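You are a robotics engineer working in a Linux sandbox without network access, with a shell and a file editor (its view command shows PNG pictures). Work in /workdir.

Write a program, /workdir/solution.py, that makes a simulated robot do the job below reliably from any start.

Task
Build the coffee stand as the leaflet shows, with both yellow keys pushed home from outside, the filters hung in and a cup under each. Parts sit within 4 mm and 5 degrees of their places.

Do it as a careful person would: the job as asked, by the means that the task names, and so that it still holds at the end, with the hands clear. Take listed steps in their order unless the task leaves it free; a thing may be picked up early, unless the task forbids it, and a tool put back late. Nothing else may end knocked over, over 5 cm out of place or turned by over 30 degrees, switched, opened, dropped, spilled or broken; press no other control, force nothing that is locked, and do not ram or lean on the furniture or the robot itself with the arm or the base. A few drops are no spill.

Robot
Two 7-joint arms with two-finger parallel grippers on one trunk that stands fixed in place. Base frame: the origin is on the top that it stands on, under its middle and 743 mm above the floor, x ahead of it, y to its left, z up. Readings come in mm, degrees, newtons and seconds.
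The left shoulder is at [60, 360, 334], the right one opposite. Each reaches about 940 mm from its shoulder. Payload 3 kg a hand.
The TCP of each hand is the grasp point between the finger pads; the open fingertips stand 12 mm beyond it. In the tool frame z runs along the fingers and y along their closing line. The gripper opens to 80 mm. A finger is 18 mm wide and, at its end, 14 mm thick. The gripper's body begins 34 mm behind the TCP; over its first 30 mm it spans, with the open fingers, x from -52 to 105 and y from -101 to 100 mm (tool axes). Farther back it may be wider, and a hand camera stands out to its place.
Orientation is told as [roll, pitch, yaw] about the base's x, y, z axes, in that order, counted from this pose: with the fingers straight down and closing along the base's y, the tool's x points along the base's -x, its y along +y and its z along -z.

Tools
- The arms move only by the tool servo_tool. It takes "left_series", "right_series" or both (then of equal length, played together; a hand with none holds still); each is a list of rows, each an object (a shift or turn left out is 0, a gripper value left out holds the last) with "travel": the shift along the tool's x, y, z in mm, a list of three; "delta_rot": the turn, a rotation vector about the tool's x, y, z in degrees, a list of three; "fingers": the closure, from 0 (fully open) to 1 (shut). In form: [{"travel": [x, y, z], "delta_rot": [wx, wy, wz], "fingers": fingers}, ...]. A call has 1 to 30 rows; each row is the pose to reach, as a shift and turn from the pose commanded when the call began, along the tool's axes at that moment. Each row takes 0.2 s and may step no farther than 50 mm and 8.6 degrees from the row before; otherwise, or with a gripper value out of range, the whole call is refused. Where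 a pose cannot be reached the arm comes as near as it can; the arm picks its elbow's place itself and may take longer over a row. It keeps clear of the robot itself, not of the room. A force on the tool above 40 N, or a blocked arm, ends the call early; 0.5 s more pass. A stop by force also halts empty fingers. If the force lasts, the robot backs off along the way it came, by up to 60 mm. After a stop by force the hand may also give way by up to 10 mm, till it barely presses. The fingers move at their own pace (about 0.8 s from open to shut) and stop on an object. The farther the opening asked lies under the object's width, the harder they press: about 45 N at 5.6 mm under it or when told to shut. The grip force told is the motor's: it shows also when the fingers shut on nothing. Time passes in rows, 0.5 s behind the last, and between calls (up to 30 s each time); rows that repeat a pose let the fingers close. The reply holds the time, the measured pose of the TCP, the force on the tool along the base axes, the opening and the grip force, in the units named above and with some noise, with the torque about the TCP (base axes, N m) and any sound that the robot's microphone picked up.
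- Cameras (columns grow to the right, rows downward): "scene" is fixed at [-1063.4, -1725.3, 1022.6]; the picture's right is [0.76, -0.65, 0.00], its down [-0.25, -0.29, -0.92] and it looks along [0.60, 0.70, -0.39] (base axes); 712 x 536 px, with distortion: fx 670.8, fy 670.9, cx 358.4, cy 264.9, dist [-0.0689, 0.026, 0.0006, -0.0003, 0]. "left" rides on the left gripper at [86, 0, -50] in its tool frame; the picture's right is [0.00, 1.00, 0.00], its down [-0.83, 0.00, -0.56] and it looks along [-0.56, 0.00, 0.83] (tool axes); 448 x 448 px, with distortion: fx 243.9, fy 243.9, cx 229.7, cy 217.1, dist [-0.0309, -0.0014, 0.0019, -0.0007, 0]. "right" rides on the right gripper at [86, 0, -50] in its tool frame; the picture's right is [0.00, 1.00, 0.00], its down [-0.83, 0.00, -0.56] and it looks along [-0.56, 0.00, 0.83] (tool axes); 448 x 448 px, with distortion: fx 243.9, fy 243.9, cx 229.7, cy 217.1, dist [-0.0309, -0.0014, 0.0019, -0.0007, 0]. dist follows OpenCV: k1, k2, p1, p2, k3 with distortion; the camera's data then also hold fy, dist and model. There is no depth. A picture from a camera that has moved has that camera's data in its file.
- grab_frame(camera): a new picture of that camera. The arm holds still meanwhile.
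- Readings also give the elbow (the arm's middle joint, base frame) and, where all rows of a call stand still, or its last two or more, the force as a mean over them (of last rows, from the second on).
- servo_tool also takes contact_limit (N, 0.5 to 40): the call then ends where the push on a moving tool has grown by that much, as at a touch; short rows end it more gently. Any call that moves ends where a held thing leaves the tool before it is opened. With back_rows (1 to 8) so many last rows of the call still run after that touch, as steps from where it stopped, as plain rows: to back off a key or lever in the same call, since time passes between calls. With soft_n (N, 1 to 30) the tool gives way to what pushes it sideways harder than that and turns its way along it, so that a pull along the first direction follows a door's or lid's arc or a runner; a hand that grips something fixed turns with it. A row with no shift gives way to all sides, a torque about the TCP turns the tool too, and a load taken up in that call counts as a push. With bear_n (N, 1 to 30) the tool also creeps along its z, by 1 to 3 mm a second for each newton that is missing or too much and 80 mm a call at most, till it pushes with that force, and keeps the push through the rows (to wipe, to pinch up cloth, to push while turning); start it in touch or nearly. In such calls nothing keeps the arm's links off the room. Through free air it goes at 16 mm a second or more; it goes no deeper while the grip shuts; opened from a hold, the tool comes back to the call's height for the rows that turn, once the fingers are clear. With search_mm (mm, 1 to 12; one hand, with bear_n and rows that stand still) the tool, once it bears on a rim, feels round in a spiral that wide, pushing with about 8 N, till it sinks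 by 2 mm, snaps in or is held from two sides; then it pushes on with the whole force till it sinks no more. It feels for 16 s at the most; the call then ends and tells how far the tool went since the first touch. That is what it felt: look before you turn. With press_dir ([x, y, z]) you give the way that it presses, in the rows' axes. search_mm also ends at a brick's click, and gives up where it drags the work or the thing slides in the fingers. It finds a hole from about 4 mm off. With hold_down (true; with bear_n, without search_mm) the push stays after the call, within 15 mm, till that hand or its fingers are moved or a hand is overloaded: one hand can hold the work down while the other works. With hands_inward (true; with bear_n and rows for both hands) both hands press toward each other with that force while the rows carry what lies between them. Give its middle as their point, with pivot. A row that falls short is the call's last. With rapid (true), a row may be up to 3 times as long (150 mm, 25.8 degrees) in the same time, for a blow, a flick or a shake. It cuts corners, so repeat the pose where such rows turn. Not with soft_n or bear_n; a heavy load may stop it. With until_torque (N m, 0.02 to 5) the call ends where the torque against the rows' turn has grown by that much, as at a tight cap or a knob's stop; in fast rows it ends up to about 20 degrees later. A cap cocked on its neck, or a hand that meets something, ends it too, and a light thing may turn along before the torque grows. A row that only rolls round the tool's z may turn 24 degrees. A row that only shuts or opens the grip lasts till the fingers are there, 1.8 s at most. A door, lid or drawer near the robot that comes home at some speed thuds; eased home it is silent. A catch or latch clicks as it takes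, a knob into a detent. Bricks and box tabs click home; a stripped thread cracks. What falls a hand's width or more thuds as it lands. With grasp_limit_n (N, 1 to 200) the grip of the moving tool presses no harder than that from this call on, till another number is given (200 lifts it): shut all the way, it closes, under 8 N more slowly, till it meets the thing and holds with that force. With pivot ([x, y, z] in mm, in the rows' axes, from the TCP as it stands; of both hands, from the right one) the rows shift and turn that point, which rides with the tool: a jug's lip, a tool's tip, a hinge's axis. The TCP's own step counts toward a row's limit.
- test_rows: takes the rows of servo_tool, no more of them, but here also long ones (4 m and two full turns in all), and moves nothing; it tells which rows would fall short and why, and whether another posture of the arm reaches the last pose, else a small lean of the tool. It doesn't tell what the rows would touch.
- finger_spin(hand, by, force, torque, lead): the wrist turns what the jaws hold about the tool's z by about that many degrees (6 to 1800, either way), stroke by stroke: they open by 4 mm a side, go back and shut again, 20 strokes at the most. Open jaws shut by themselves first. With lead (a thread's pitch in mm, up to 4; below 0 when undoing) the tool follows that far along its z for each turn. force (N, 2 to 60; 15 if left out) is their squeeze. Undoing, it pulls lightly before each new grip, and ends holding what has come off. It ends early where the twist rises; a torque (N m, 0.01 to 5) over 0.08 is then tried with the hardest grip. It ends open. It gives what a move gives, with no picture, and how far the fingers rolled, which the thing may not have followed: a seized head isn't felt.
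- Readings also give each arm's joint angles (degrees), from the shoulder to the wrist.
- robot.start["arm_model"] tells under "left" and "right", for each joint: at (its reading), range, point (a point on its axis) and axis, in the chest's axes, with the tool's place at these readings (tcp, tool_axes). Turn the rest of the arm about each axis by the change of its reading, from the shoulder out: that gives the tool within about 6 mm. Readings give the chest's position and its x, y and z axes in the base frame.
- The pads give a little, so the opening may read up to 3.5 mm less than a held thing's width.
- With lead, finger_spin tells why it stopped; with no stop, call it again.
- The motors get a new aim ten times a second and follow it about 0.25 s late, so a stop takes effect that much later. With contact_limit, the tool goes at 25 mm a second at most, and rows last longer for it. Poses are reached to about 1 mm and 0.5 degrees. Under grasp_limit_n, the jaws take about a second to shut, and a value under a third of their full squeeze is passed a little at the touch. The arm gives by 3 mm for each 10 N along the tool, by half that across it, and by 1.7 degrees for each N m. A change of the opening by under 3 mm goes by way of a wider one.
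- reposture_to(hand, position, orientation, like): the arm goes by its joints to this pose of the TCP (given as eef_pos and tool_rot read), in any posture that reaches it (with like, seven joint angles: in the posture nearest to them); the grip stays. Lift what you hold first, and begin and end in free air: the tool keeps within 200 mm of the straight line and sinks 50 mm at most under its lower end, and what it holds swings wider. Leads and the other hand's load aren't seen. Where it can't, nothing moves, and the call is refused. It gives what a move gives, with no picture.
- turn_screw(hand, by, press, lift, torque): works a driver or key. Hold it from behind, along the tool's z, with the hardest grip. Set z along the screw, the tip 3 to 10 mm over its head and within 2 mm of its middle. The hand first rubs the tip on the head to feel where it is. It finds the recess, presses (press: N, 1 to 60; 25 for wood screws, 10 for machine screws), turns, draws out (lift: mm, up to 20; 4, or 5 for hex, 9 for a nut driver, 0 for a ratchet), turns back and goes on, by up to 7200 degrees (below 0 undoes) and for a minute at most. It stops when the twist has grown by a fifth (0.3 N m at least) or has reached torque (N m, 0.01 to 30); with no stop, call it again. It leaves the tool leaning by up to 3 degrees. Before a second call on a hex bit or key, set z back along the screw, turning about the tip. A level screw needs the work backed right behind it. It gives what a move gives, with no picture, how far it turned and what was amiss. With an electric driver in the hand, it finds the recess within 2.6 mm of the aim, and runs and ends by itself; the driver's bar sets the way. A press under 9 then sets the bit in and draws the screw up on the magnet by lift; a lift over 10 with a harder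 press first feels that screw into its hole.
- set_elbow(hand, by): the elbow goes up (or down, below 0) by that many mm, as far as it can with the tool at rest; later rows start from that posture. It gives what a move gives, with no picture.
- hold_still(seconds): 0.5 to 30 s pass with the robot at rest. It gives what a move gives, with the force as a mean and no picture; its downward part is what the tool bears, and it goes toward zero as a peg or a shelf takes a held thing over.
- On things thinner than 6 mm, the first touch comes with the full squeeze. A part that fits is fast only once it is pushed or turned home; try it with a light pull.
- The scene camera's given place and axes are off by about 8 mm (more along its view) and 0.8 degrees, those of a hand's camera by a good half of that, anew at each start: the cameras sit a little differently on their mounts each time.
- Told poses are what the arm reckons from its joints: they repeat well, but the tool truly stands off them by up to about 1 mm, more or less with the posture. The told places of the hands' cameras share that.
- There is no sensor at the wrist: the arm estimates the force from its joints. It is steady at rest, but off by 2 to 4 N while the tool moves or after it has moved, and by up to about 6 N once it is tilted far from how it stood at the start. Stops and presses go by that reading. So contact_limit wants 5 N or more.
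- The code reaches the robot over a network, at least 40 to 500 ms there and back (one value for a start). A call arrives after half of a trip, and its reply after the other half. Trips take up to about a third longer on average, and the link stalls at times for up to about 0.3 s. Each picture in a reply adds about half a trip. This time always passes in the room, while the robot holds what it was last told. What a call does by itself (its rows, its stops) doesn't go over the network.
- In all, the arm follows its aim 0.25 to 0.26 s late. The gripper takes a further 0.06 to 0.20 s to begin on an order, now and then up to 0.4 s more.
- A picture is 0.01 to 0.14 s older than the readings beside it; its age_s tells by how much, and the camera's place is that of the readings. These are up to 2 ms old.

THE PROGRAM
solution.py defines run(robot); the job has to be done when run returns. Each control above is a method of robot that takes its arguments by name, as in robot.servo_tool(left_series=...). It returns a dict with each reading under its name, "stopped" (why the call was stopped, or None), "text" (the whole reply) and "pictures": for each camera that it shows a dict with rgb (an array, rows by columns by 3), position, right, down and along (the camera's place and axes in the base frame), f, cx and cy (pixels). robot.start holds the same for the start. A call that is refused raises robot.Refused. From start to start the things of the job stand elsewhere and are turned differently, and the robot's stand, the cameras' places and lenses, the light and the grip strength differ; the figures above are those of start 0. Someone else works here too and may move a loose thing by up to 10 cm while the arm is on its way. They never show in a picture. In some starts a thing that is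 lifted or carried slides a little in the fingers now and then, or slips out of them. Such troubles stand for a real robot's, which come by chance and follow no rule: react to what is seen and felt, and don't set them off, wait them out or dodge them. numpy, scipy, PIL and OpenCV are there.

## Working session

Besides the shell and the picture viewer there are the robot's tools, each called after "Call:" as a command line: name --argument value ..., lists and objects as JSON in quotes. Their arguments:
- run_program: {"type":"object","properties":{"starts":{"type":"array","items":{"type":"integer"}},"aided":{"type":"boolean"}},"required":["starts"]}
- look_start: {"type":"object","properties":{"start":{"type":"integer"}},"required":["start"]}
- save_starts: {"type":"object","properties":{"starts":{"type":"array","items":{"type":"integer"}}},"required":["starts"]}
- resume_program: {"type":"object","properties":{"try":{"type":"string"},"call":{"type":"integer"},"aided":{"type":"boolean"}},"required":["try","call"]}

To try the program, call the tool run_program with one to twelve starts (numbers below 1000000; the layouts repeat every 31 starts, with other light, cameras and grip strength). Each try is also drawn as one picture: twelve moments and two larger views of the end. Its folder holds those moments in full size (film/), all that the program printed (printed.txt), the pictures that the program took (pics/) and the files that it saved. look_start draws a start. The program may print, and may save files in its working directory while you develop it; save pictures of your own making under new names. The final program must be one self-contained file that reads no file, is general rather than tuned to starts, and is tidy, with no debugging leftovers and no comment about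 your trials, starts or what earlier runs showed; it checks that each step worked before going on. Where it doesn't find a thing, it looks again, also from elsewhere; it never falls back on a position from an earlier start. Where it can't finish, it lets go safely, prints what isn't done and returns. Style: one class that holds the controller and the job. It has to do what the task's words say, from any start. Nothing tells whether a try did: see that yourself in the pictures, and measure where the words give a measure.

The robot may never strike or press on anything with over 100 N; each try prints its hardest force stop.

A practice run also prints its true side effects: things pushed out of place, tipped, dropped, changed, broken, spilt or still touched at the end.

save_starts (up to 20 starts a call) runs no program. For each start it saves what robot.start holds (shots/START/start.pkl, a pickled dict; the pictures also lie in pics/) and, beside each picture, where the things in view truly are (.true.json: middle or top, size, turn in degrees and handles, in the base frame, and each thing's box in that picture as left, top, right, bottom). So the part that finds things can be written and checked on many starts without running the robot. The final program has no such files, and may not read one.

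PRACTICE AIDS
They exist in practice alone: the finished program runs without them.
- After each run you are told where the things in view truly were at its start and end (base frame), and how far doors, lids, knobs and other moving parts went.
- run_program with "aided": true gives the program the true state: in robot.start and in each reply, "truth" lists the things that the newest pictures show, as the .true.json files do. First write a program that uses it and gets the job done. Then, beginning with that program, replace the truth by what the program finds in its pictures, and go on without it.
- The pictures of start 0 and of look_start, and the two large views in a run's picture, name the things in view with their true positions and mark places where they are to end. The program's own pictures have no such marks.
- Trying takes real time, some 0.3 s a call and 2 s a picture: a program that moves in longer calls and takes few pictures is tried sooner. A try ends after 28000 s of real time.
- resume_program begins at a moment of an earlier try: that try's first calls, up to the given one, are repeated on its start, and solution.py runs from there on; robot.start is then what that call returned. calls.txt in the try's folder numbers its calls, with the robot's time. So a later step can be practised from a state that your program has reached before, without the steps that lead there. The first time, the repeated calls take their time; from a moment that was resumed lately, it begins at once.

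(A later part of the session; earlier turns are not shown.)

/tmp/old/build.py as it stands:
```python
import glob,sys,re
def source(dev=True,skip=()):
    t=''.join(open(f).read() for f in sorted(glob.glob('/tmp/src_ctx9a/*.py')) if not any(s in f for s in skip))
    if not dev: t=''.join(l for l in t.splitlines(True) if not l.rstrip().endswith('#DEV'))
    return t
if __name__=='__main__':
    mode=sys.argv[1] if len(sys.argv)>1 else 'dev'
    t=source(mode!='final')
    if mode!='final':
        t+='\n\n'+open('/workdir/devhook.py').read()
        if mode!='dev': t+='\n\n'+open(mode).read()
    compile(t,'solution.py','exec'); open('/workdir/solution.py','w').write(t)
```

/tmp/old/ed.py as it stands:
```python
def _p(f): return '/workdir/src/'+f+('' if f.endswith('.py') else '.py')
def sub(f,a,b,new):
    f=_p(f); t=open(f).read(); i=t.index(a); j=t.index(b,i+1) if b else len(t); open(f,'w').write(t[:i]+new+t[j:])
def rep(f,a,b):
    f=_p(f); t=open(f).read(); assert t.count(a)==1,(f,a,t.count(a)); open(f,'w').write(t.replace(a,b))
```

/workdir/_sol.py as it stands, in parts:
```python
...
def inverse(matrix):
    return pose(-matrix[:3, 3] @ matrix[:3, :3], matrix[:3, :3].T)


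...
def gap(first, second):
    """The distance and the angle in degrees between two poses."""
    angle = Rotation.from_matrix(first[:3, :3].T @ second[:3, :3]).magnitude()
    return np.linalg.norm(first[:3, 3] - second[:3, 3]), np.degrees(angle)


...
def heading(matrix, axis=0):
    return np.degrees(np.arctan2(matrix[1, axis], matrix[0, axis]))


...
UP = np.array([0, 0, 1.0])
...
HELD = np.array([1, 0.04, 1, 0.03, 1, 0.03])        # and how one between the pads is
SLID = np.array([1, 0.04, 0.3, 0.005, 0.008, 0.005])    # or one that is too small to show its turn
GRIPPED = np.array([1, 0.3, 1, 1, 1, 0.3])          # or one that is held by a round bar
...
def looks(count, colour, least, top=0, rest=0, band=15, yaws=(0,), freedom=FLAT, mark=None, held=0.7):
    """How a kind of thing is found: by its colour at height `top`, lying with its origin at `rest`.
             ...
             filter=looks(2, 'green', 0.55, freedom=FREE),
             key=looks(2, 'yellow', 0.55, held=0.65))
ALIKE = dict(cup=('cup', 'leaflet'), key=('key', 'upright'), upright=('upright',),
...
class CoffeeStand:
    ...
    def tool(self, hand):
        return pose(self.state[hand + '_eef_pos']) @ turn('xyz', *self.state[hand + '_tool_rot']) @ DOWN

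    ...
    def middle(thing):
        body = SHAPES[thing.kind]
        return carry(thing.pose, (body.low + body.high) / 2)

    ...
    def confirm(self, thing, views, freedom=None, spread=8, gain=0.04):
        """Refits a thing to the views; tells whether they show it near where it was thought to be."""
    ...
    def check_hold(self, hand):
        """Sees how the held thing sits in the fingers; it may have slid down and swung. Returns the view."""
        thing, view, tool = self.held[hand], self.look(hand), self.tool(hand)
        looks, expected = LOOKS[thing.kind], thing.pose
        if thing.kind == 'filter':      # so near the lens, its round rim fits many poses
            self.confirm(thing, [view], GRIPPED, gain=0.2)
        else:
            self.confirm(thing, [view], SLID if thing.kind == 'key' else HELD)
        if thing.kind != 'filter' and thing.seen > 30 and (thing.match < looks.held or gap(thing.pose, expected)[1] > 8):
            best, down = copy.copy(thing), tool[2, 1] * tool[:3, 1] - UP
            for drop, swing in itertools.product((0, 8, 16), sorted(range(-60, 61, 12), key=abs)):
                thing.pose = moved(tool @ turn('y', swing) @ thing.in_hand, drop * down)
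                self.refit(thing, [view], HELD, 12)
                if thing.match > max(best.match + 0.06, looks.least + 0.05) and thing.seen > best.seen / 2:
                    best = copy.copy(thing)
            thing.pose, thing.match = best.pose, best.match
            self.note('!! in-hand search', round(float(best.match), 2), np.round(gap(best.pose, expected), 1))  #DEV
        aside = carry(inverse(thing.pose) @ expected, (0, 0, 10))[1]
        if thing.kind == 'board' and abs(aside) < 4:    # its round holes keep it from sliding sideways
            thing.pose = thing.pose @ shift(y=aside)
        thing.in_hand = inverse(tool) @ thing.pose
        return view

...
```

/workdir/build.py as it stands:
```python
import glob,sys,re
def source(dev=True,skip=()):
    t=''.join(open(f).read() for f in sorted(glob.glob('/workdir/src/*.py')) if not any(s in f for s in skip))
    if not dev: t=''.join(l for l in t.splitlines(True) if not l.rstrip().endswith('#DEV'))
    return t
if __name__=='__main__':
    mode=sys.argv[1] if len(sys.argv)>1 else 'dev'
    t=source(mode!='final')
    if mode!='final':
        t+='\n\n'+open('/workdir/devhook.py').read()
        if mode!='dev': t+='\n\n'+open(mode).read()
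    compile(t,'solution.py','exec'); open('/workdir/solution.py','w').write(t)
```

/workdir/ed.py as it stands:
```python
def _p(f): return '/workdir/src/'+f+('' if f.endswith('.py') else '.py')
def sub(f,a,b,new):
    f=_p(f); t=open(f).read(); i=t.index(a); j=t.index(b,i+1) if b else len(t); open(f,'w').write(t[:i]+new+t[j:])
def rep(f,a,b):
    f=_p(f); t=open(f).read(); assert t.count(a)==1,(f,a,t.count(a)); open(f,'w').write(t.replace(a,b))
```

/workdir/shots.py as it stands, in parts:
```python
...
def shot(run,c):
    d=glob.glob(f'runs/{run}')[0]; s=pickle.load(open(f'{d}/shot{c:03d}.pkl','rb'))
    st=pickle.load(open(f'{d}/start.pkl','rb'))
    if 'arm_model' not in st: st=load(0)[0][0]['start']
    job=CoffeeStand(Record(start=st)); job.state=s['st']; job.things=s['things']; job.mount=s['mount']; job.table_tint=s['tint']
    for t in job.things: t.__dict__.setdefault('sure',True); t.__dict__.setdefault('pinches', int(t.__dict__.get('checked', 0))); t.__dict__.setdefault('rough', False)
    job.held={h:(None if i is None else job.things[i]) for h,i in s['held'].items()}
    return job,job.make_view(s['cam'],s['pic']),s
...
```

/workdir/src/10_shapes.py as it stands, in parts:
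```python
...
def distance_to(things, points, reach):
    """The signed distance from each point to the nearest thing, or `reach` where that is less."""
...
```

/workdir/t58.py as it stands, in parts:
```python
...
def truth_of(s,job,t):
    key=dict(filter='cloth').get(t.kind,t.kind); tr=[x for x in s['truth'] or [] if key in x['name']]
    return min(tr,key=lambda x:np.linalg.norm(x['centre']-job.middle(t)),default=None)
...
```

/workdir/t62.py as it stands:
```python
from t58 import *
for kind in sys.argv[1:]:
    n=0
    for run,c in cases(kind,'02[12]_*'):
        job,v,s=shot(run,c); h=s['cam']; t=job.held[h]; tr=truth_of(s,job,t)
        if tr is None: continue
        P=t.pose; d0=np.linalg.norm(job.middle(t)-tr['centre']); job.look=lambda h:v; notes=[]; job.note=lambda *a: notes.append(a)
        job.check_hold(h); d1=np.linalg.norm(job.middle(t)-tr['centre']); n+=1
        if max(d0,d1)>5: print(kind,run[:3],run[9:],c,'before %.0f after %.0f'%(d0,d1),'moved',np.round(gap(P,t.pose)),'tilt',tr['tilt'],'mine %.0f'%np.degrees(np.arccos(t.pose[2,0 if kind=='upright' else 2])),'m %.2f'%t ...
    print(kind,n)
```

```bash
cd /workdir && cat src/80_look.py src/90_job.py
```

```text
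    # ---------------------------------------------------------------------- looking around

    def survey(self):
        """Views of the whole table, taken from above all that may stand on it."""
        known, views = self.things, []
        self.things = known + ([] if self.all('leaflet') else [part('clutter', np.eye(4))])
        try:
            for hand, eye, pitch, yaw in SURVEY:
                tool = pose(eye) @ turn('yz', pitch, yaw) @ DOWN @ pose(-MOUNT[:3, 3])
                postures, costs = self.postures(hand, [tool])
                with contextlib.suppress(Setback):
                    self.go(hand, postures[0, 0], 80)
                    views.append(self.look(hand))
        finally:
            self.things = known
        return views

    def inspect(self, point, distance=300):
        """Yields views of a point from sides that are open, each from another direction."""
        eyes = [pose(point) @ turn('zyz', roll, slant, around) @ DOWN @ shift(z=-distance)
                for slant, step in ((8, 120), (25, 45), (42, 45)) for around in range(0, 360, step)
                for roll in range(0, 360, 60)]
        tools = np.array([eye @ inverse(MOUNT) for eye in eyes])
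        tools = tools[(tools[:, 2, 2] < -0.7) & (self.hand_room(tools, 80, self.things) > 14)]
        options = []
        for hand in HANDS if len(tools) else ():
            postures, costs = (each[:, 0] for each in self.postures(hand, tools))
            fine = (costs < np.inf) & (self.arm_room(hand, postures, self.things, PARKED) > 15)
            for tool, posture, cost in zip(tools[fine], postures[fine], costs[fine]):
                eye = (tool @ MOUNT)[:3, 3]
                hidden = distance_to(self.things, np.linspace(point, eye, 30)[6:], 15).min() < 12
                options.append(Record(hand=hand, posture=posture, way=unit(eye - point), cost=cost + 4 * hidden))
        for _ in range(min(len(options), 9)):
            options.sort(key=lambda o: -o.cost - 0.5 * np.abs(o.posture - self.joints(o.hand)).max())
            best = options.pop()
            try:
                self.go(best.hand, best.posture, 80)
            except Setback:
                continue
            yield self.look(best.hand)
            for option in options:
                option.cost += 4 * ramp(option.way @ best.way, 0.8, 0.98)

    def glance(self, hand, offset):
        """A view from a little to the side of where the hand is, if there is room for that."""
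        here, things = self.tool(hand), self.besides(self.held[hand])
        tools = np.array([here @ pose(np.multiply(offset, side)) for side in SIDES])
        postures, reached = self.solve(hand, tools, np.tile(self.joints(hand), (2, 1)), pull=0, rounds=12)
        rooms = reached * np.minimum(self.hand_room(tools, self.opening(hand), things), self.arm_room(hand, postures, things))
        if rooms.max() < 10:
            return []
        self.slide(hand, tools[np.argmax(rooms)])
        view = self.look(hand)
        self.slide(hand, here)
        return [view]

    def handle_turn(self, thing, views):
        """By how many degrees the views clearly show a cup's or a filter's handle to be turned farther."""
        if thing.kind == 'cup':
            ratings = self.handle_ratings(thing, views)
            return 2 * np.argmax(ratings) * (ratings.max() > max(ratings[0] + 3, 5))
        yaws = np.array(sorted(range(-50, 51), key=abs))
        ratings = self.colour_rating('green', [thing.pose @ turn('z', yaw) for yaw in yaws], *colour_probes('filter'), views)
        return yaws[np.argmax(ratings)] * (ratings.max() > max(ratings[0] + 0.1, 0.3))

    def confirm(self, thing, views, freedom=None, spread=8, gain=0.04):
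        """Refits a thing to the views; tells whether they show it near where it was thought to be."""
        freedom, before = LOOKS[thing.kind].freedom if freedom is None else freedom, thing.pose
        self.fit([thing], views, freedom, (2, 2, 2))
        best, thing.pose = copy.copy(thing), before
        self.refit(thing, views, freedom, spread)
        if thing.match > best.match + gain:
            best = copy.copy(thing)
        thing.pose = best.pose
        if thing.kind in ('cup', 'filter') and not self.holder(thing) and (yaw := self.handle_turn(thing, views)):
            thing.pose = thing.pose @ turn('z', yaw)
            self.fit([thing], views, freedom, (2, 2))
            if thing.kind == 'cup' or thing.match > best.match:
                best = copy.copy(thing)
        self.note('confirm', thing.kind, round(float(best.match), 2), int(best.seen), np.round(gap(before, best.pose), 1))  #DEV
        shown = best.match >= LOOKS[thing.kind].least and points_of(best)[:, 2].min() > -6
        thing.pose, thing.match, thing.seen = best.pose if shown else before, best.match, best.seen
        return shown

    def stand_seen(self, views, kinds=('base', 'board')):
        """The stand's pose as the views show it, which evens out the arm's own error; None if it has moved."""
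        frame = [t for t in self.things if t.kind in kinds and (t.seat or t.kind == 'base')]
        known, stand = [thing.pose for thing in frame], self.stand()
        self.fit(frame, views, FIRM, joined=True)
        change = frame[0].pose @ inverse(known[0])
        for thing, placed in zip(frame, known):
            thing.pose = placed
        seen = sum(thing.seen for thing in frame)
        self.note('stand', [(t.kind[:2], round(float(t.match), 2), int(t.seen)) for t in frame], (change @ stand - stand)[:2, 3], round(gap(change, np.eye(4))[1], 1))  #DEV
        if seen > 120 and sum(thing.match * (thing.seen + 15) for thing in frame) < 0.3 * seen:
            self.all('base')[0].sure = False
            return None
        self.all('base')[0].sure &= bool(gap(change @ stand, stand)[0] < 2.5)
        return change @ stand if seen > 30 else stand

    def sits(self, thing, views):
        """Whether the views show a part in its seat; roughly will do where it is brought home by feel."""
        stand = self.stand_seen(views)
        seat = thing.pose = (self.stand() if stand is None else stand) @ thing.seat.place
        loose_key = thing.kind == 'key' and not thing.pinches
        shown = self.confirm(thing, views, FLAT if thing.kind == 'cup' else FREE, 12 if loose_key else 4)
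        distance, angle = np.linalg.norm(self.middle(thing) - self.middle(part(thing.kind, seat))), gap(thing.pose, seat)[1]
        self.note('sits', thing.kind, shown, round(distance, 1), round(angle, 1))  #DEV
        by_feel = loose_key or thing.kind in ('upright', 'board') or thing.rough or not thing.seat.final
        fine = shown and distance < (16 if loose_key else 7 if by_feel else 3.5) and angle < (10 if by_feel else 3.7)
        if fine or not shown:
            thing.pose = self.stand() @ thing.seat.place
        return fine

    def stays(self, thing, views):
        """Whether the views clearly show a thing about where it was thought to be."""
        if thing.seat:
            return self.sits(thing, views) and thing.seen > 50
        return self.confirm(thing, views, spread=14) and plain(thing) and self.credible(thing, views)

    def recognise(self, thing, views, area):
        """Whether the views show a thing where it was, or else anywhere in an area; it is put there."""
        if self.stays(thing, views):
            return True
        seat, self.things = thing.seat, self.besides(thing)
        found = [thing] if seat and plain(thing) else self.detect(thing.kind, views, 1, area, fallen=True)
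        self.things.append(thing)
        for again in found:
            thing.pose, thing.match = again.pose, again.match
            if seat and np.any(np.greater(gap(thing.pose, self.stand() @ seat.place), (3.5, 3.7))):
                thing.seat = None
        return bool(found) or bool(seat and self.has_colour(thing, views))

    def seek(self, thing):
        """Finds a thing that may have moved, from more and more sides; if not, it is forgotten. Returns the views."""
        place, before, seat, views = self.middle(thing), thing.pose, thing.seat, []
        thing.sure, thing.pinches, shown = True, 0, False
        for distance, reach in ((300, 190), (430, 400)):
            views += itertools.islice(self.inspect(place, distance), 3)
            thing.pose = before
            if shown := self.recognise(thing, views, [(x - reach, x + reach) for x in place[:2]]):
                break
        if shown and np.linalg.norm(self.middle(thing) - place) > 150:
            views += itertools.islice(self.inspect(self.middle(thing)), 2)
            shown = self.recognise(thing, views, [(x - 120, x + 120) for x in self.middle(thing)[:2]])
        self.note('seek', thing.kind, shown, self.middle(thing), thing.pose[2, :3], round(float(thing.match), 2), bool(thing.seat))  #DEV
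        if thing.kind in ('base', 'rack'):      # they look the same from both sides
            thing.pose = thing.pose @ turn('z', 180 * (gap(thing.pose, before)[1] > 90))
        if seat and not (shown and thing.seat) and thing.kind in ('upright', 'board'):
            self.distrust(STEPS[STEPS.index(thing.kind) + 1:])
        if not shown:
            self.things = self.besides(thing)
        elif thing.kind == 'base':
            self.sited &= gap(thing.pose, before)[0] < 25
            for inside in (t for t in self.things if t.seat):
                inside.pose = self.stand() @ inside.seat.place
        return views

    def distrust(self, kinds):
        """Notes that the stand's parts of these kinds have to be looked at again."""
        for thing in self.found():
            thing.sure &= not (thing.kind in kinds and (thing.seat or thing.kind == 'base'))

    def make_sure(self):
        """Looks for all the things that may have moved: the base, the loose ones, then the stand from below."""
        views = []
        for thing in sorted(self.found(), key=lambda t: (t.kind != 'base', STEPS.index(t.kind) if t.seat else 0, t.match)):
            if not thing.sure:
                thing.sure = True
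                if thing.kind == 'base' or not (views and self.stays(thing, views)):
                    views = self.seek(thing)

    def take_stock(self):
        """Looks over the whole table for the things that aren't known yet, and then into its nooks."""
        views = self.survey()
        if not self.table_tint:
            self.calibrate(views)
        for fallen in (False, True):
            for kind in filter(self.missing, LOOKS):
                self.things += self.detect(kind, views, self.missing(kind), fallen=fallen)
            nooks = self.chart_table(views)
        self.things += [part('beyond', leaflet.pose) for leaflet in self.all('leaflet') if not self.all('beyond')]
        self.note('stock', [(t.kind, self.middle(t).round(), round(float(t.match), 2)) for t in self.found()], nooks)  #DEV
        for kind in filter(self.missing, LOOKS):
            hints = self.spots(LOOKS[kind].colour, views, TABLE) if kind in ('key', 'filter') else []
            hints = [hint for hint in hints if self.off_top(hint[None])[0] < 120
                     and distance_to(self.all(kind) + self.all('leaflet'), hint[None], 20)[0] > 5]
            for place in hints[:2] + nooks:
                if self.missing(kind):
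                    self.note('look around', kind, place)  #DEV
                    near = list(itertools.islice(self.inspect(place), 3))
                    self.things += self.detect(kind, near, self.missing(kind), [(x - 190, x + 190) for x in place[:2]], True)

    # ----------------------------------------------------------------------------- the job

    def base_move(self):
        """The next move toward having the base at its site, with room around it; None once that is so."""
        base = self.all('base')[0]
        if not self.sited:
            self.site, self.sited = self.choose_site(), True
        blockers = [] if self.site is None else self.swept(base, self.site)
        later = (t for t in self.found() if t.kind in STEPS[2:] and not t.seat and not t.shifts)
        for thing in itertools.chain(blockers, filter(self.hemmed_in, later)):
            if move := self.next_move(thing):
                return move
        if self.site is None:
            return None
        others = self.besides(base)
        pickups = self.pickups(base, GRASPS['base'](UP), others, list(filter(self.loose, others)), [(self.site - base.pose)[:3, 3]])
        for pickup in [] if blockers else (p for p in pickups if p.taking() is not None):
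            if not pickup.blockers:
                return Record(**vars(pickup), goal=spot(self.site, []))
            if move := self.next_move(pickup.blockers[0], (), [base]):
                return move
        raise Setback('the base cannot be brought within reach')

    def part_move(self, kind):
        """The next move toward having the parts of a kind in their places; None once they are."""
        todo = [t for t in self.all(kind) if not (t.seat and t.seat.final)]
        seats = self.built(STEPS[:1] + (kind,))
        strays = [t for t in self.found() if todo and self.loose(t) and points_of(t)[:, 2].max() > 28
                  and distance_to(seats, points_of(t), 3).min() < 2]
        for thing in (t for t in strays if t.kind != kind):
            if move := self.next_move(thing):
                return move
        first = [t for t in todo if t.seat or t in strays]
        moves = [self.next_move(t, self.free_seats(t)) for t in first or todo]
        if todo and not any(moves):
            for thing in todo:      # one that is nearly in its place stays there, and the work goes on
                near = [seat for seat in self.free_seats(thing) if np.all(np.less(gap(thing.pose, seat.pose), (7, 10)))]
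                thing.seat, thing.rough, thing.sure = next(iter(near), thing.seat), bool(near), bool(near)
            raise Setback(f'no way to put a {kind} in its place')
        return min(filter(None, moves), key=lambda move: move.cost * (-1 if kind == 'upright' else 1), default=None)

    def pinch_move(self, times=1):
        """The way to squeeze home a key that is in its tenon; None once both were squeezed so many times."""
        for key in (key for key in self.all('key') if key.pinches < times):
            pickups = self.pickups(key, pinches(), self.besides(key), [], [UP])
            if pickup := next((p for p in pickups if p.taking() is not None), None):
                return Record(**vars(pickup), goal=None)
        return None

    def rack_astray(self):
        return any(np.any(np.greater(gap(rack.pose, self.rack_home), (42, 22)))
                   for rack in self.all('rack') if self.rack_home is not None)

    def rack_move(self):
        """The next move toward having the rack back at its place; None once it is."""
        if not self.rack_astray():
            return None
        if move := self.next_move(self.all('rack')[0], self.homes()):
            return move
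        raise Setback('no way to put the rack back')

    def step_move(self, kind):
        """The next move of one of the leaflet's steps; None once that step is done."""
        if self.missing(kind):
            self.take_stock()
        if self.missing(kind):
            raise Setback(f'a {kind} is nowhere to be seen')
        if kind == 'base':
            return None if any(thing.seat for thing in self.things) else self.base_move()
        return self.part_move(kind) or (self.pinch_move() if kind == 'key' else None)

    def advance(self):
        """Does the next thing that is to be done; tells whether there was one."""
        if not self.found():
            self.take_stock()
        self.make_sure()
        if move := next(filter(None, map(self.step_move, STEPS)), None) or self.rack_move() or self.pinch_move(2):
            self.perform(move)
        return bool(move) or not self.review()

    def review(self):
        """Looks over the finished stand; tells whether all its parts are seen in their seats."""
        views = list(itertools.islice(self.inspect(carry(self.stand(), (0, 0, 170)), 330), 4))
        self.reviews += 1
        for thing in (t for t in self.things if t.seat):
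            thing.sure = self.sits(thing, views) or thing.seen < 40 or thing.kind not in ('key', 'filter')
            thing.pose = self.stand() @ thing.seat.place
        return all(thing.sure for thing in self.things) or self.reviews > 2

    def undone(self):
        """What is left of the job, in words."""
        done = [t.kind for t in self.found() if t.seat and t.seat.final and not t.rough and (t.pinches or t.kind != 'key')]
        left = [f'{LOOKS[kind].count - done.count(kind)} x {kind}' for kind in STEPS[1:] if done.count(kind) < LOOKS[kind].count]
        return left + ['the rack is not back in its place'] * self.rack_astray()

    def empty_hands(self):
        for hand in HANDS:
            if self.held[hand]:
                self.put_away(hand)

    def persist(self, step, patience):
        """Repeats a step till it tells that nothing is left to do, or too much has gone wrong."""
        for _ in range(5 * patience):
            self.checkpoint()  #DEV
            try:
                self.empty_hands()
                if not step():
                    return
            except Exception as setback:
                self.note('SETBACK', setback if type(setback) is Setback else __import__('traceback').format_exc())  #DEV
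                patience -= 1
                if not patience:
                    return print('Giving up:', setback)

    def tidy(self):
        """Does the next thing toward leaving the place in order; tells whether there was one."""
        self.make_sure()
        if move := self.rack_move():
            self.perform(move)
        return bool(move)

    def withdraw(self):
        for hand in HANDS:
            self.travel(hand, PARKED)

    def build(self):
        """Does the job, or as much of it as can be done, and leaves both hands empty and clear."""
        self.persist(self.advance, 25)
        self.persist(self.tidy, 4)
        self.persist(self.withdraw, 3)
        print('Not done: ' + ', '.join(self.undone()) if self.undone() else 'The coffee stand is built.')


def run(robot):
    CoffeeStand(robot).build()
```

```bash
cd /workdir && cp -r src /tmp/src_ctx14a && python3 - <<'E'
from ed import *
rep('85_hands','''        if thing.kind == 'filter':      # so near the lens, its round rim fits many poses
            self.confirm(thing, [view], GRIPPED, gain=0.2)
        else:
            self.confirm(thing, [view], SLID if thing.kind == 'key' else HELD)
        if thing.kind != 'filter' and thing.seen > 30 and (thing.match < looks.held or gap(thing.pose, expected)[1] > 8):
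            best, down = copy.copy(thing), tool[2, 1] * tool[:3, 1] - UP
''','''        gain = 0.19 if thing.kind in ('filter', 'key') else 0.04    # these two fit many poses nearly as well
        self.confirm(thing, [view], dict(filter=GRIPPED, key=SLID).get(thing.kind, HELD), gain=gain)
        if thing.kind != 'filter' and thing.seen > 30 and (thing.match < looks.held or gap(thing.pose, expected)[1] > 8):
            best, down = copy.copy(thing), tool[2, 1] * tool[:3, 1] - UP
            needed = max(thing.match + gain, looks.least + 0.05)
''')
rep('85_hands','''if thing.match > max(best.match + 0.06, looks.least + 0.05) and''','''if thing.match > max(best.match + 0.06, needed) and''')
rep('20_class',"key=looks(2, 'yellow', 0.55, held=0.65))","key=looks(2, 'yellow', 0.55, held=0.56))")
E
python3 build.py dev && time python3 t62.py key
```

```text
key 021 36 349 before 9 after 2 moved [ 6. 10.] tilt 0 mine 10 m 0.79 first 0.53 45 S 
key 021 45 453 before 1 after 24 moved [24.  6.] tilt 0 mine 6 m 0.69 first 0.37 97 S BAD
key 021 45 459 before 23 after 23 moved [0. 0.] tilt 6 mine 0 m 0.69 first 0.69 53  BAD
key 021 53 362 before 18 after 2 moved [12. 30.] tilt 17 mine 30 m 0.77 first 0.40 53 S 
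key 021 53 653 before 13 after 13 moved [1. 0.] tilt 9 mine 0 m 0.69 first 0.69 63  BAD
key 021 53 656 before 14 after 14 moved [0. 0.] tilt 9 mine 0 m 0.00 first 0.00 0  BAD
key 021 55 83 before 19 after 7 moved [25.  1.] tilt 33 mine 0 m 0.72 first 0.51 207 S BAD
key 021 55 85 before 7 after 7 moved [0. 0.] tilt 33 mine 0 m 0.65 first 0.65 64  BAD
key 021 55 115 before 1 after 11 moved [20. 43.] tilt 1 mine 44 m 0.75 first 0.55 103 S BAD
key 021 57 184 before 18 after 6 moved [ 9. 35.] tilt 22 mine 35 m 0.71 first 0.41 35 S BAD
key 021 57 197 before 5 after 6 moved [1. 0.] tilt 13 mine 0 m 0.76 first 0.76 118  BAD
key 022 63 427 before 0 after 5 moved [5. 0.] tilt 0 mine 0 m 0.74 first 0.74 61  BAD
key 022 63 430 before 5 after 5 moved [0. 0.] tilt 0 mine 0 m 0.69 first 0.69 60  BAD
key 022 63 460 before 37 after 8 moved [33. 80.] tilt 1 mine 5 m 0.66 first 0.12 213 S BAD
key 022 63 463 before 8 after 7 moved [1. 0.] tilt 5 mine 0 m 0.61 first 0.61 45  BAD
key 022 63 466 before 5 after 5 moved [0. 0.] tilt 1 mine 0 m 0.68 first 0.68 63  BAD
key 022 65 510 before 5 after 6 moved [1. 0.] tilt 1 mine 0 m 0.67 first 0.67 59  BAD
key 022 65 583 before 1 after 6 moved [7. 2.] tilt 0 mine 2 m 0.66 first 0.35 105 S BAD
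key 022 65 586 before 6 after 5 moved [0. 0.] tilt 3 mine 0 m 0.67 first 0.67 64  BAD
key 022 73 555 before 6 after 6 moved [0. 0.] tilt 1 mine 0 m 0.68 first 0.68 60  BAD
key 022 80 413 before 17 after 32 moved [33. 67.] tilt 1 mine 67 m 0.61 first 0.28 71 S BAD
key 022 80 416 before 32 after 32 moved [0. 0.] tilt 1 mine 67 m 0.17 first 0.17 105 S BAD
key 168
real	0m14.545s
user	0m16.300s
sys	0m0.299s
```

```bash
cd /workdir && cat t63.py && python3 t63.py 021,45,453 021,55,115 022,65,583 022,63,427 && grep -n "def colour" -A28 src/40_find.py | head -120
```

```text
from t58 import *
ims=[]
for a in sys.argv[1:]:
    r,n,c=a.split(','); job,v,s=shot(f'{r}_start{n}',int(c)); h=s['cam']; t=job.held[h]; job.look=lambda h:v
    cr=lambda im: im[:560,250:650]
    i0=cr(overlay(job,v,[t],2.0)); job.check_hold(h); i1=cr(overlay(job,v,[t],2.0)); i0=i0.copy(); cv2.putText(i0,a,(5,20),0,0.7,(0,255,255),2)
    y=cv2.resize((job.colour(v,'yellow')*255).astype(np.uint8),None,fx=2,fy=2); y=cr(np.dstack([y]*3))
    ims.append(np.vstack([i0,i1,y]))
cv2.imwrite('v/m.png',cv2.resize(np.hstack(ims),None,fx=.68,fy=.68,interpolation=cv2.INTER_AREA))
17:    def colour(self, view, name):
18-        """How much each pixel has the named colour, from 0 to 1."""
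19-        if view.colours is None:
20-            red, blue, light = np.moveaxis(self.tint(view) - self.table_tint[view.hand], 2, 0)
21-            glare = ramp(view.rgb[..., :2].min(2).astype(np.float32), 215, 245)
22-            yellow = ramp(-blue + 0.25 * glare, 0.35, 0.5) * ramp(red + 0.15 * glare, -0.1, -0.02)
23-            wood = ramp(red + 0.6 * blue, 0.06, 0.16)
24-            view.colours = dict(
25-                wood=wood, paint=ramp(red, 0.36, 0.54), yellow=yellow * ramp(light, -0.6, -0.3) * (1 - wood),
26-                tan=ramp(red - blue, 0.14, 0.26) * (1 - wood) * (1 - yellow),
27-                white=ramp(blue - red, 0.06, 0.14) * ramp(light, -0.8, -0.4) * ramp(red, -0.3, -0.2),
28-                green=ramp(-red, 0.18, 0.3) * ramp(-blue, -0.15, -0.05),
29-                plain=ramp(-np.hypot(red, blue), -0.18, -0.12))
30-        return view.colours[name]
31-
32:    def colour_at(self, name, points, views, steepness=4):
33-        """That colour's share at points of the room, over the views, and how well they are seen."""
34-        total, weight = np.zeros(len(points)), np.zeros(len(points))
35-        for view in views:
36-            spots = self.project(view, points)
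37-            seen = np.flatnonzero(self.in_picture(view, spots))
38-            steep = unit(self.camera(view)[:3, 3] - points[seen])[:, 2] ** steepness + 0.02
39-            total[seen] += steep * self.sample(self.colour(view, name), spots[seen])
40-            weight[seen] += steep
41-        return total / np.maximum(weight, 1e-6), weight
42-
43-    def flat_guesses(self, kind, views, area, level=0.0):
44-        """Poses in an area at which a level thing's outline best matches its colour from above."""
45-        looks, body, cell = LOOKS[kind], SHAPES[kind], 3.0
46-        middle = (body.low + body.high) / 2 * [1, 1, 0]
47-        radius = int(np.linalg.norm(body.high[:2] - middle[:2]) / cell) + 7
48-        xs, ys = (np.arange(low - radius * cell, high + radius * cell, cell) for low, high in area)
49-        share, _ = self.colour_at(looks.colour, lattice(xs, ys, [level + looks.top]), views)
50-        chart = share.reshape(len(xs), len(ys)).astype(np.float32)
51-        if looks.colour == 'white':     # the robot is white too
52-            chart[xs < 135] = 0
53-        steps = np.arange(-radius, radius + 1) * cell
54-        depth = shape_distance(body, lattice(steps, steps, [looks.top - 1 - looks.rest]) + middle)
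55-        inside, outside = (depth < 0) & (depth > -looks.band), (depth > 3) & (depth < 3 + looks.band)
56-        pattern = (inside / inside.sum() - outside / outside.sum()).reshape(len(steps), -1).astype(np.float32)
57-        scores = np.array([cv2.matchTemplate(chart, cv2.warpAffine(
58-            pattern, cv2.getRotationMatrix2D((radius, radius), float(yaw), 1), pattern.shape), cv2.TM_CCORR)
59-            for yaw in looks.yaws])
60-        best, apart = scores.max(0), max(10, int(min(body.high[:2] - middle[:2]) / cell))
--
109:    def colour_rating(self, name, poses, inside, outside, views):
110-        """How well each pose puts some points on a colour and others off it."""
111-        poses = np.array(poses)
112-        points = np.r_[inside, outside] @ poses[:, :3, :3].transpose(0, 2, 1) + poses[:, None, :3, 3]
113-        share = self.colour_at(name, points.reshape(-1, 3), views, 0)[0].reshape(len(poses), -1)
114-        return share[:, :len(inside)].mean(1) - share[:, len(inside):].mean(1)
115-
116-    def edge_rating(self, kind, poses, views):
117-        """How well each pose puts a shape's edges near edges in the views."""
118-        ratings = np.zeros(len(poses))
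119-        for view, (i, placed) in itertools.product(views, enumerate(poses)):
120-            seen_at = inverse(self.camera(view)) @ placed
121-            points, directions = (each[::8] for each in outline(SHAPES[kind], inverse(seen_at)[:3, 3]))
122-            local = carry(seen_at, points)
123-            seen = self.in_picture(view, self.pixels(view, local))
124-            if seen.any():
125-                error, strength, _ = self.match_edges(view, local[seen], directions[seen] @ seen_at[:3, :3].T, 3)
126-                ratings[i] += (strength * np.exp(-(error / 2) ** 2) - 0.25).sum()
127-        return ratings
128-
129-    def clue(self, kind, view):
130-        """Two pictures: where a view shows a kind's colour, and which of its pixels can tell."""
131-        telling = self.in_picture(view, lattice(*map(np.arange, view.rgb.shape[:2]))[:, ::-1]).reshape(view.rgb.shape[:2])
132-        telling = telling.astype(np.uint8)
133-        for thing in (t for t in self.things if t.kind in ALIKE[kind]):
134-            local = carry(inverse(self.camera(view)), points_of(thing))
135-            if (local[:, 2] > 20).any():
136-                hull = cv2.convexHull(self.pixels(view, local[local[:, 2] > 20]).round().astype(np.int32))
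137-                cv2.fillConvexPoly(telling, hull, 0)
```

View /workdir/v/m.png

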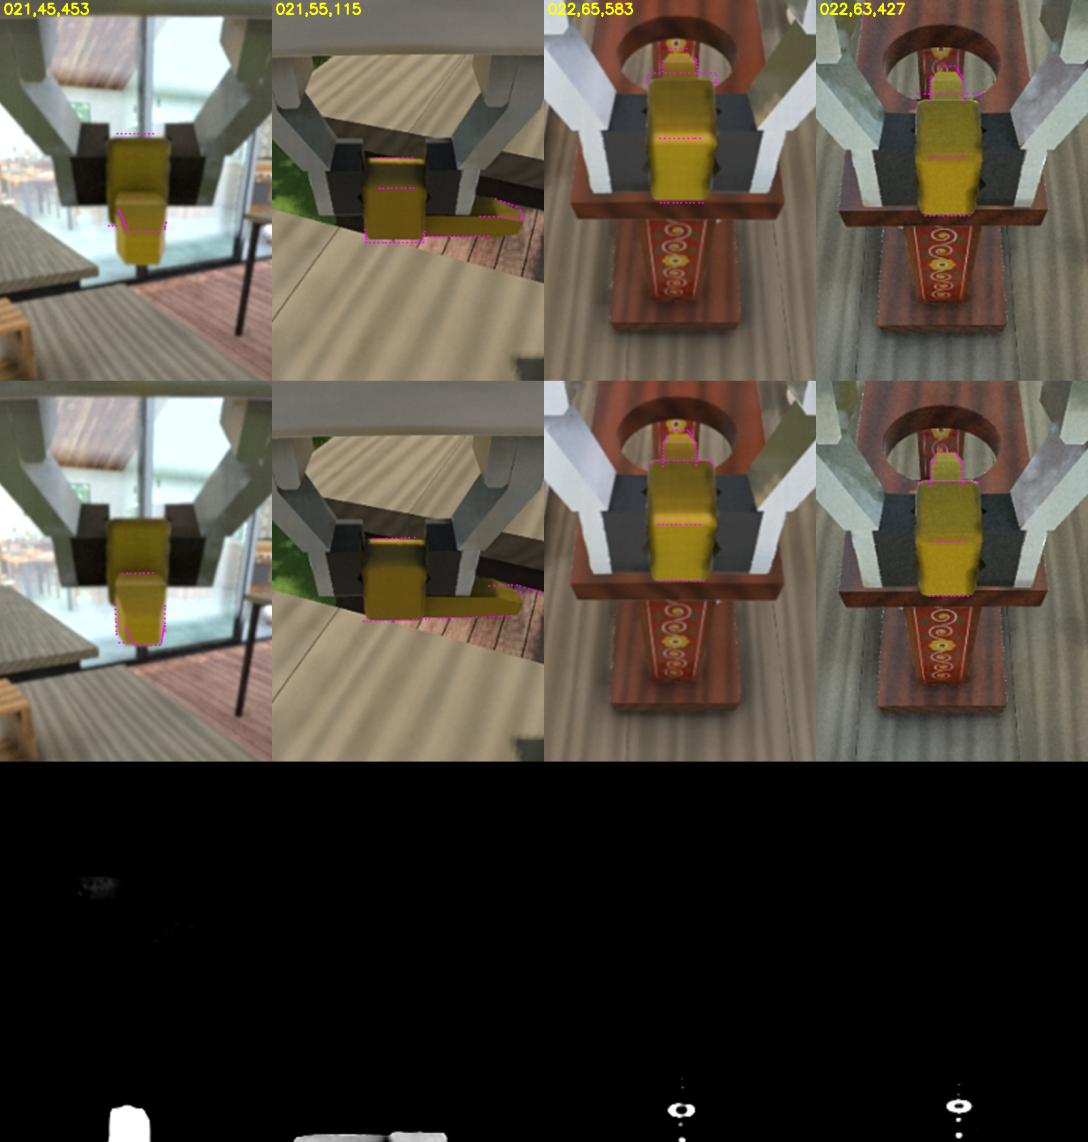

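```bash
cd /workdir && cat > t64.py <<'E'
from t58 import *
for a in sys.argv[1:]:
    r,n,c=a.split(','); job,v,s=shot(f'{r}_start{n}',int(c)); h=s['cam']; t=job.held[h]; job.look=lambda h:v
    tr=truth_of(s,job,t); m0=job.middle(t); ih0=t.in_hand.copy(); job.check_hold(h)
    tool=job.tool(h)
    print(a,'shift',np.round(job.middle(t)-m0,1),'true',np.round(tr['centre']-m0,1),'tilt',tr['tilt'],'yaw',tr['yaw'],round(heading(tool@ih0)),'tcp in key before',np.round(inverse(ih0)[:3,3]),'after',np.round(inverse(t.in_hand)[:3,3]),'tool z',np.round(tool[:3,2],2),'dist',np.round(distance_to([t],tool[None,:3,3],40),1))
E
python3 t64.py 021,45,453 021,55,115 022,65,583 022,63,427 021,36,349 021,53,362 021,57,184 021,55,83 022,80,413; grep -n "key" src/10_shapes.py
```

```text
021,45,453 shift [  4.5 -19.  -14.5] true [ 0.1 -0.4 -0.5] tilt 0 yaw -73.0 108 tcp in key before [-12.  -0.  17.] after [10. -1. 31.] tool z [ 0.15 -0.47 -0.87] dist [13.2]
021,55,115 shift [-4.4  8.6  7.7] true [-0.8  0.4  0.6] tilt 1 yaw 21.0 -158 tcp in key before [-10.   0.  23.] after [-11.   4.  21.] tool z [-0.  0. -1.] dist [-0.8]
022,65,583 shift [-0.  -4.5 -4.3] true [ 0.1 -0.8 -0.1] tilt 0 yaw 90.0 -91 tcp in key before [-12.   0.  16.] after [-16.  -0.  21.] tool z [ 0.    0.26 -0.97] dist [-1.1]
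022,63,427 shift [ 0.1  3.2 -4.2] true [ 0.3 -0.2 -0.1] tilt 0 yaw -90.0 90 tcp in key before [-12.   0.  16.] after [-15.   0.  20.] tool z [-0.   -0.26 -0.96] dist [-1.9]
021,36,349 shift [-0. -0. -7.] true [ 0.2  0.3 -8.9] tilt 0 yaw -90.0 90 tcp in key before [-12.   0.  14.] after [-13.  -0.  17.] tool z [ 0. -0. -1.] dist [-4.6]
021,53,362 shift [  0.1   1.2 -15.7] true [ -0.4   2.4 -17.8] tilt 17 yaw 94.0 -86 tcp in key before [-12.   0.  14.] after [-18.  -0.  18.] tool z [ 0.  0. -1.] dist [-2.4]
021,57,184 shift [  1.4  -0.  -14. ] true [ -2.4   0.8 -18.2] tilt 22 yaw 169.0 -11 tcp in key before [-12.   0.  14.] after [-19.  -0.  13.] tool z [ 0.  0. -1.] dist [-0.7]
021,55,83 shift [23.5  8.9  4.5] true [17.2  7.2  3.3] tilt 33 yaw 112.0 -70 tcp in key before [-11.  24.  24.] after [-11.  -1.  19.] tool z [-0.52 -0.19 -0.83] dist [-2.6]
022,80,413 shift [ -4.4 -23.4   0.5] true [ 0.6  3.9 16.9] tilt 1 yaw -99.0 79 tcp in key before [-7. -0. 32.] after [-8. -0. 28.] tool z [-0.04 -0.27 -0.96] dist [5.8]
133:def key_shape():
232:    return surface(SHAPES[kind], dict(key=6, cup=8, filter=8, leaflet=25, trunk=25).get(kind, 11))
259:SHAPES = dict(base=base_shape(), board=board_shape(), upright=upright_shape(), key=key_shape(),
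```

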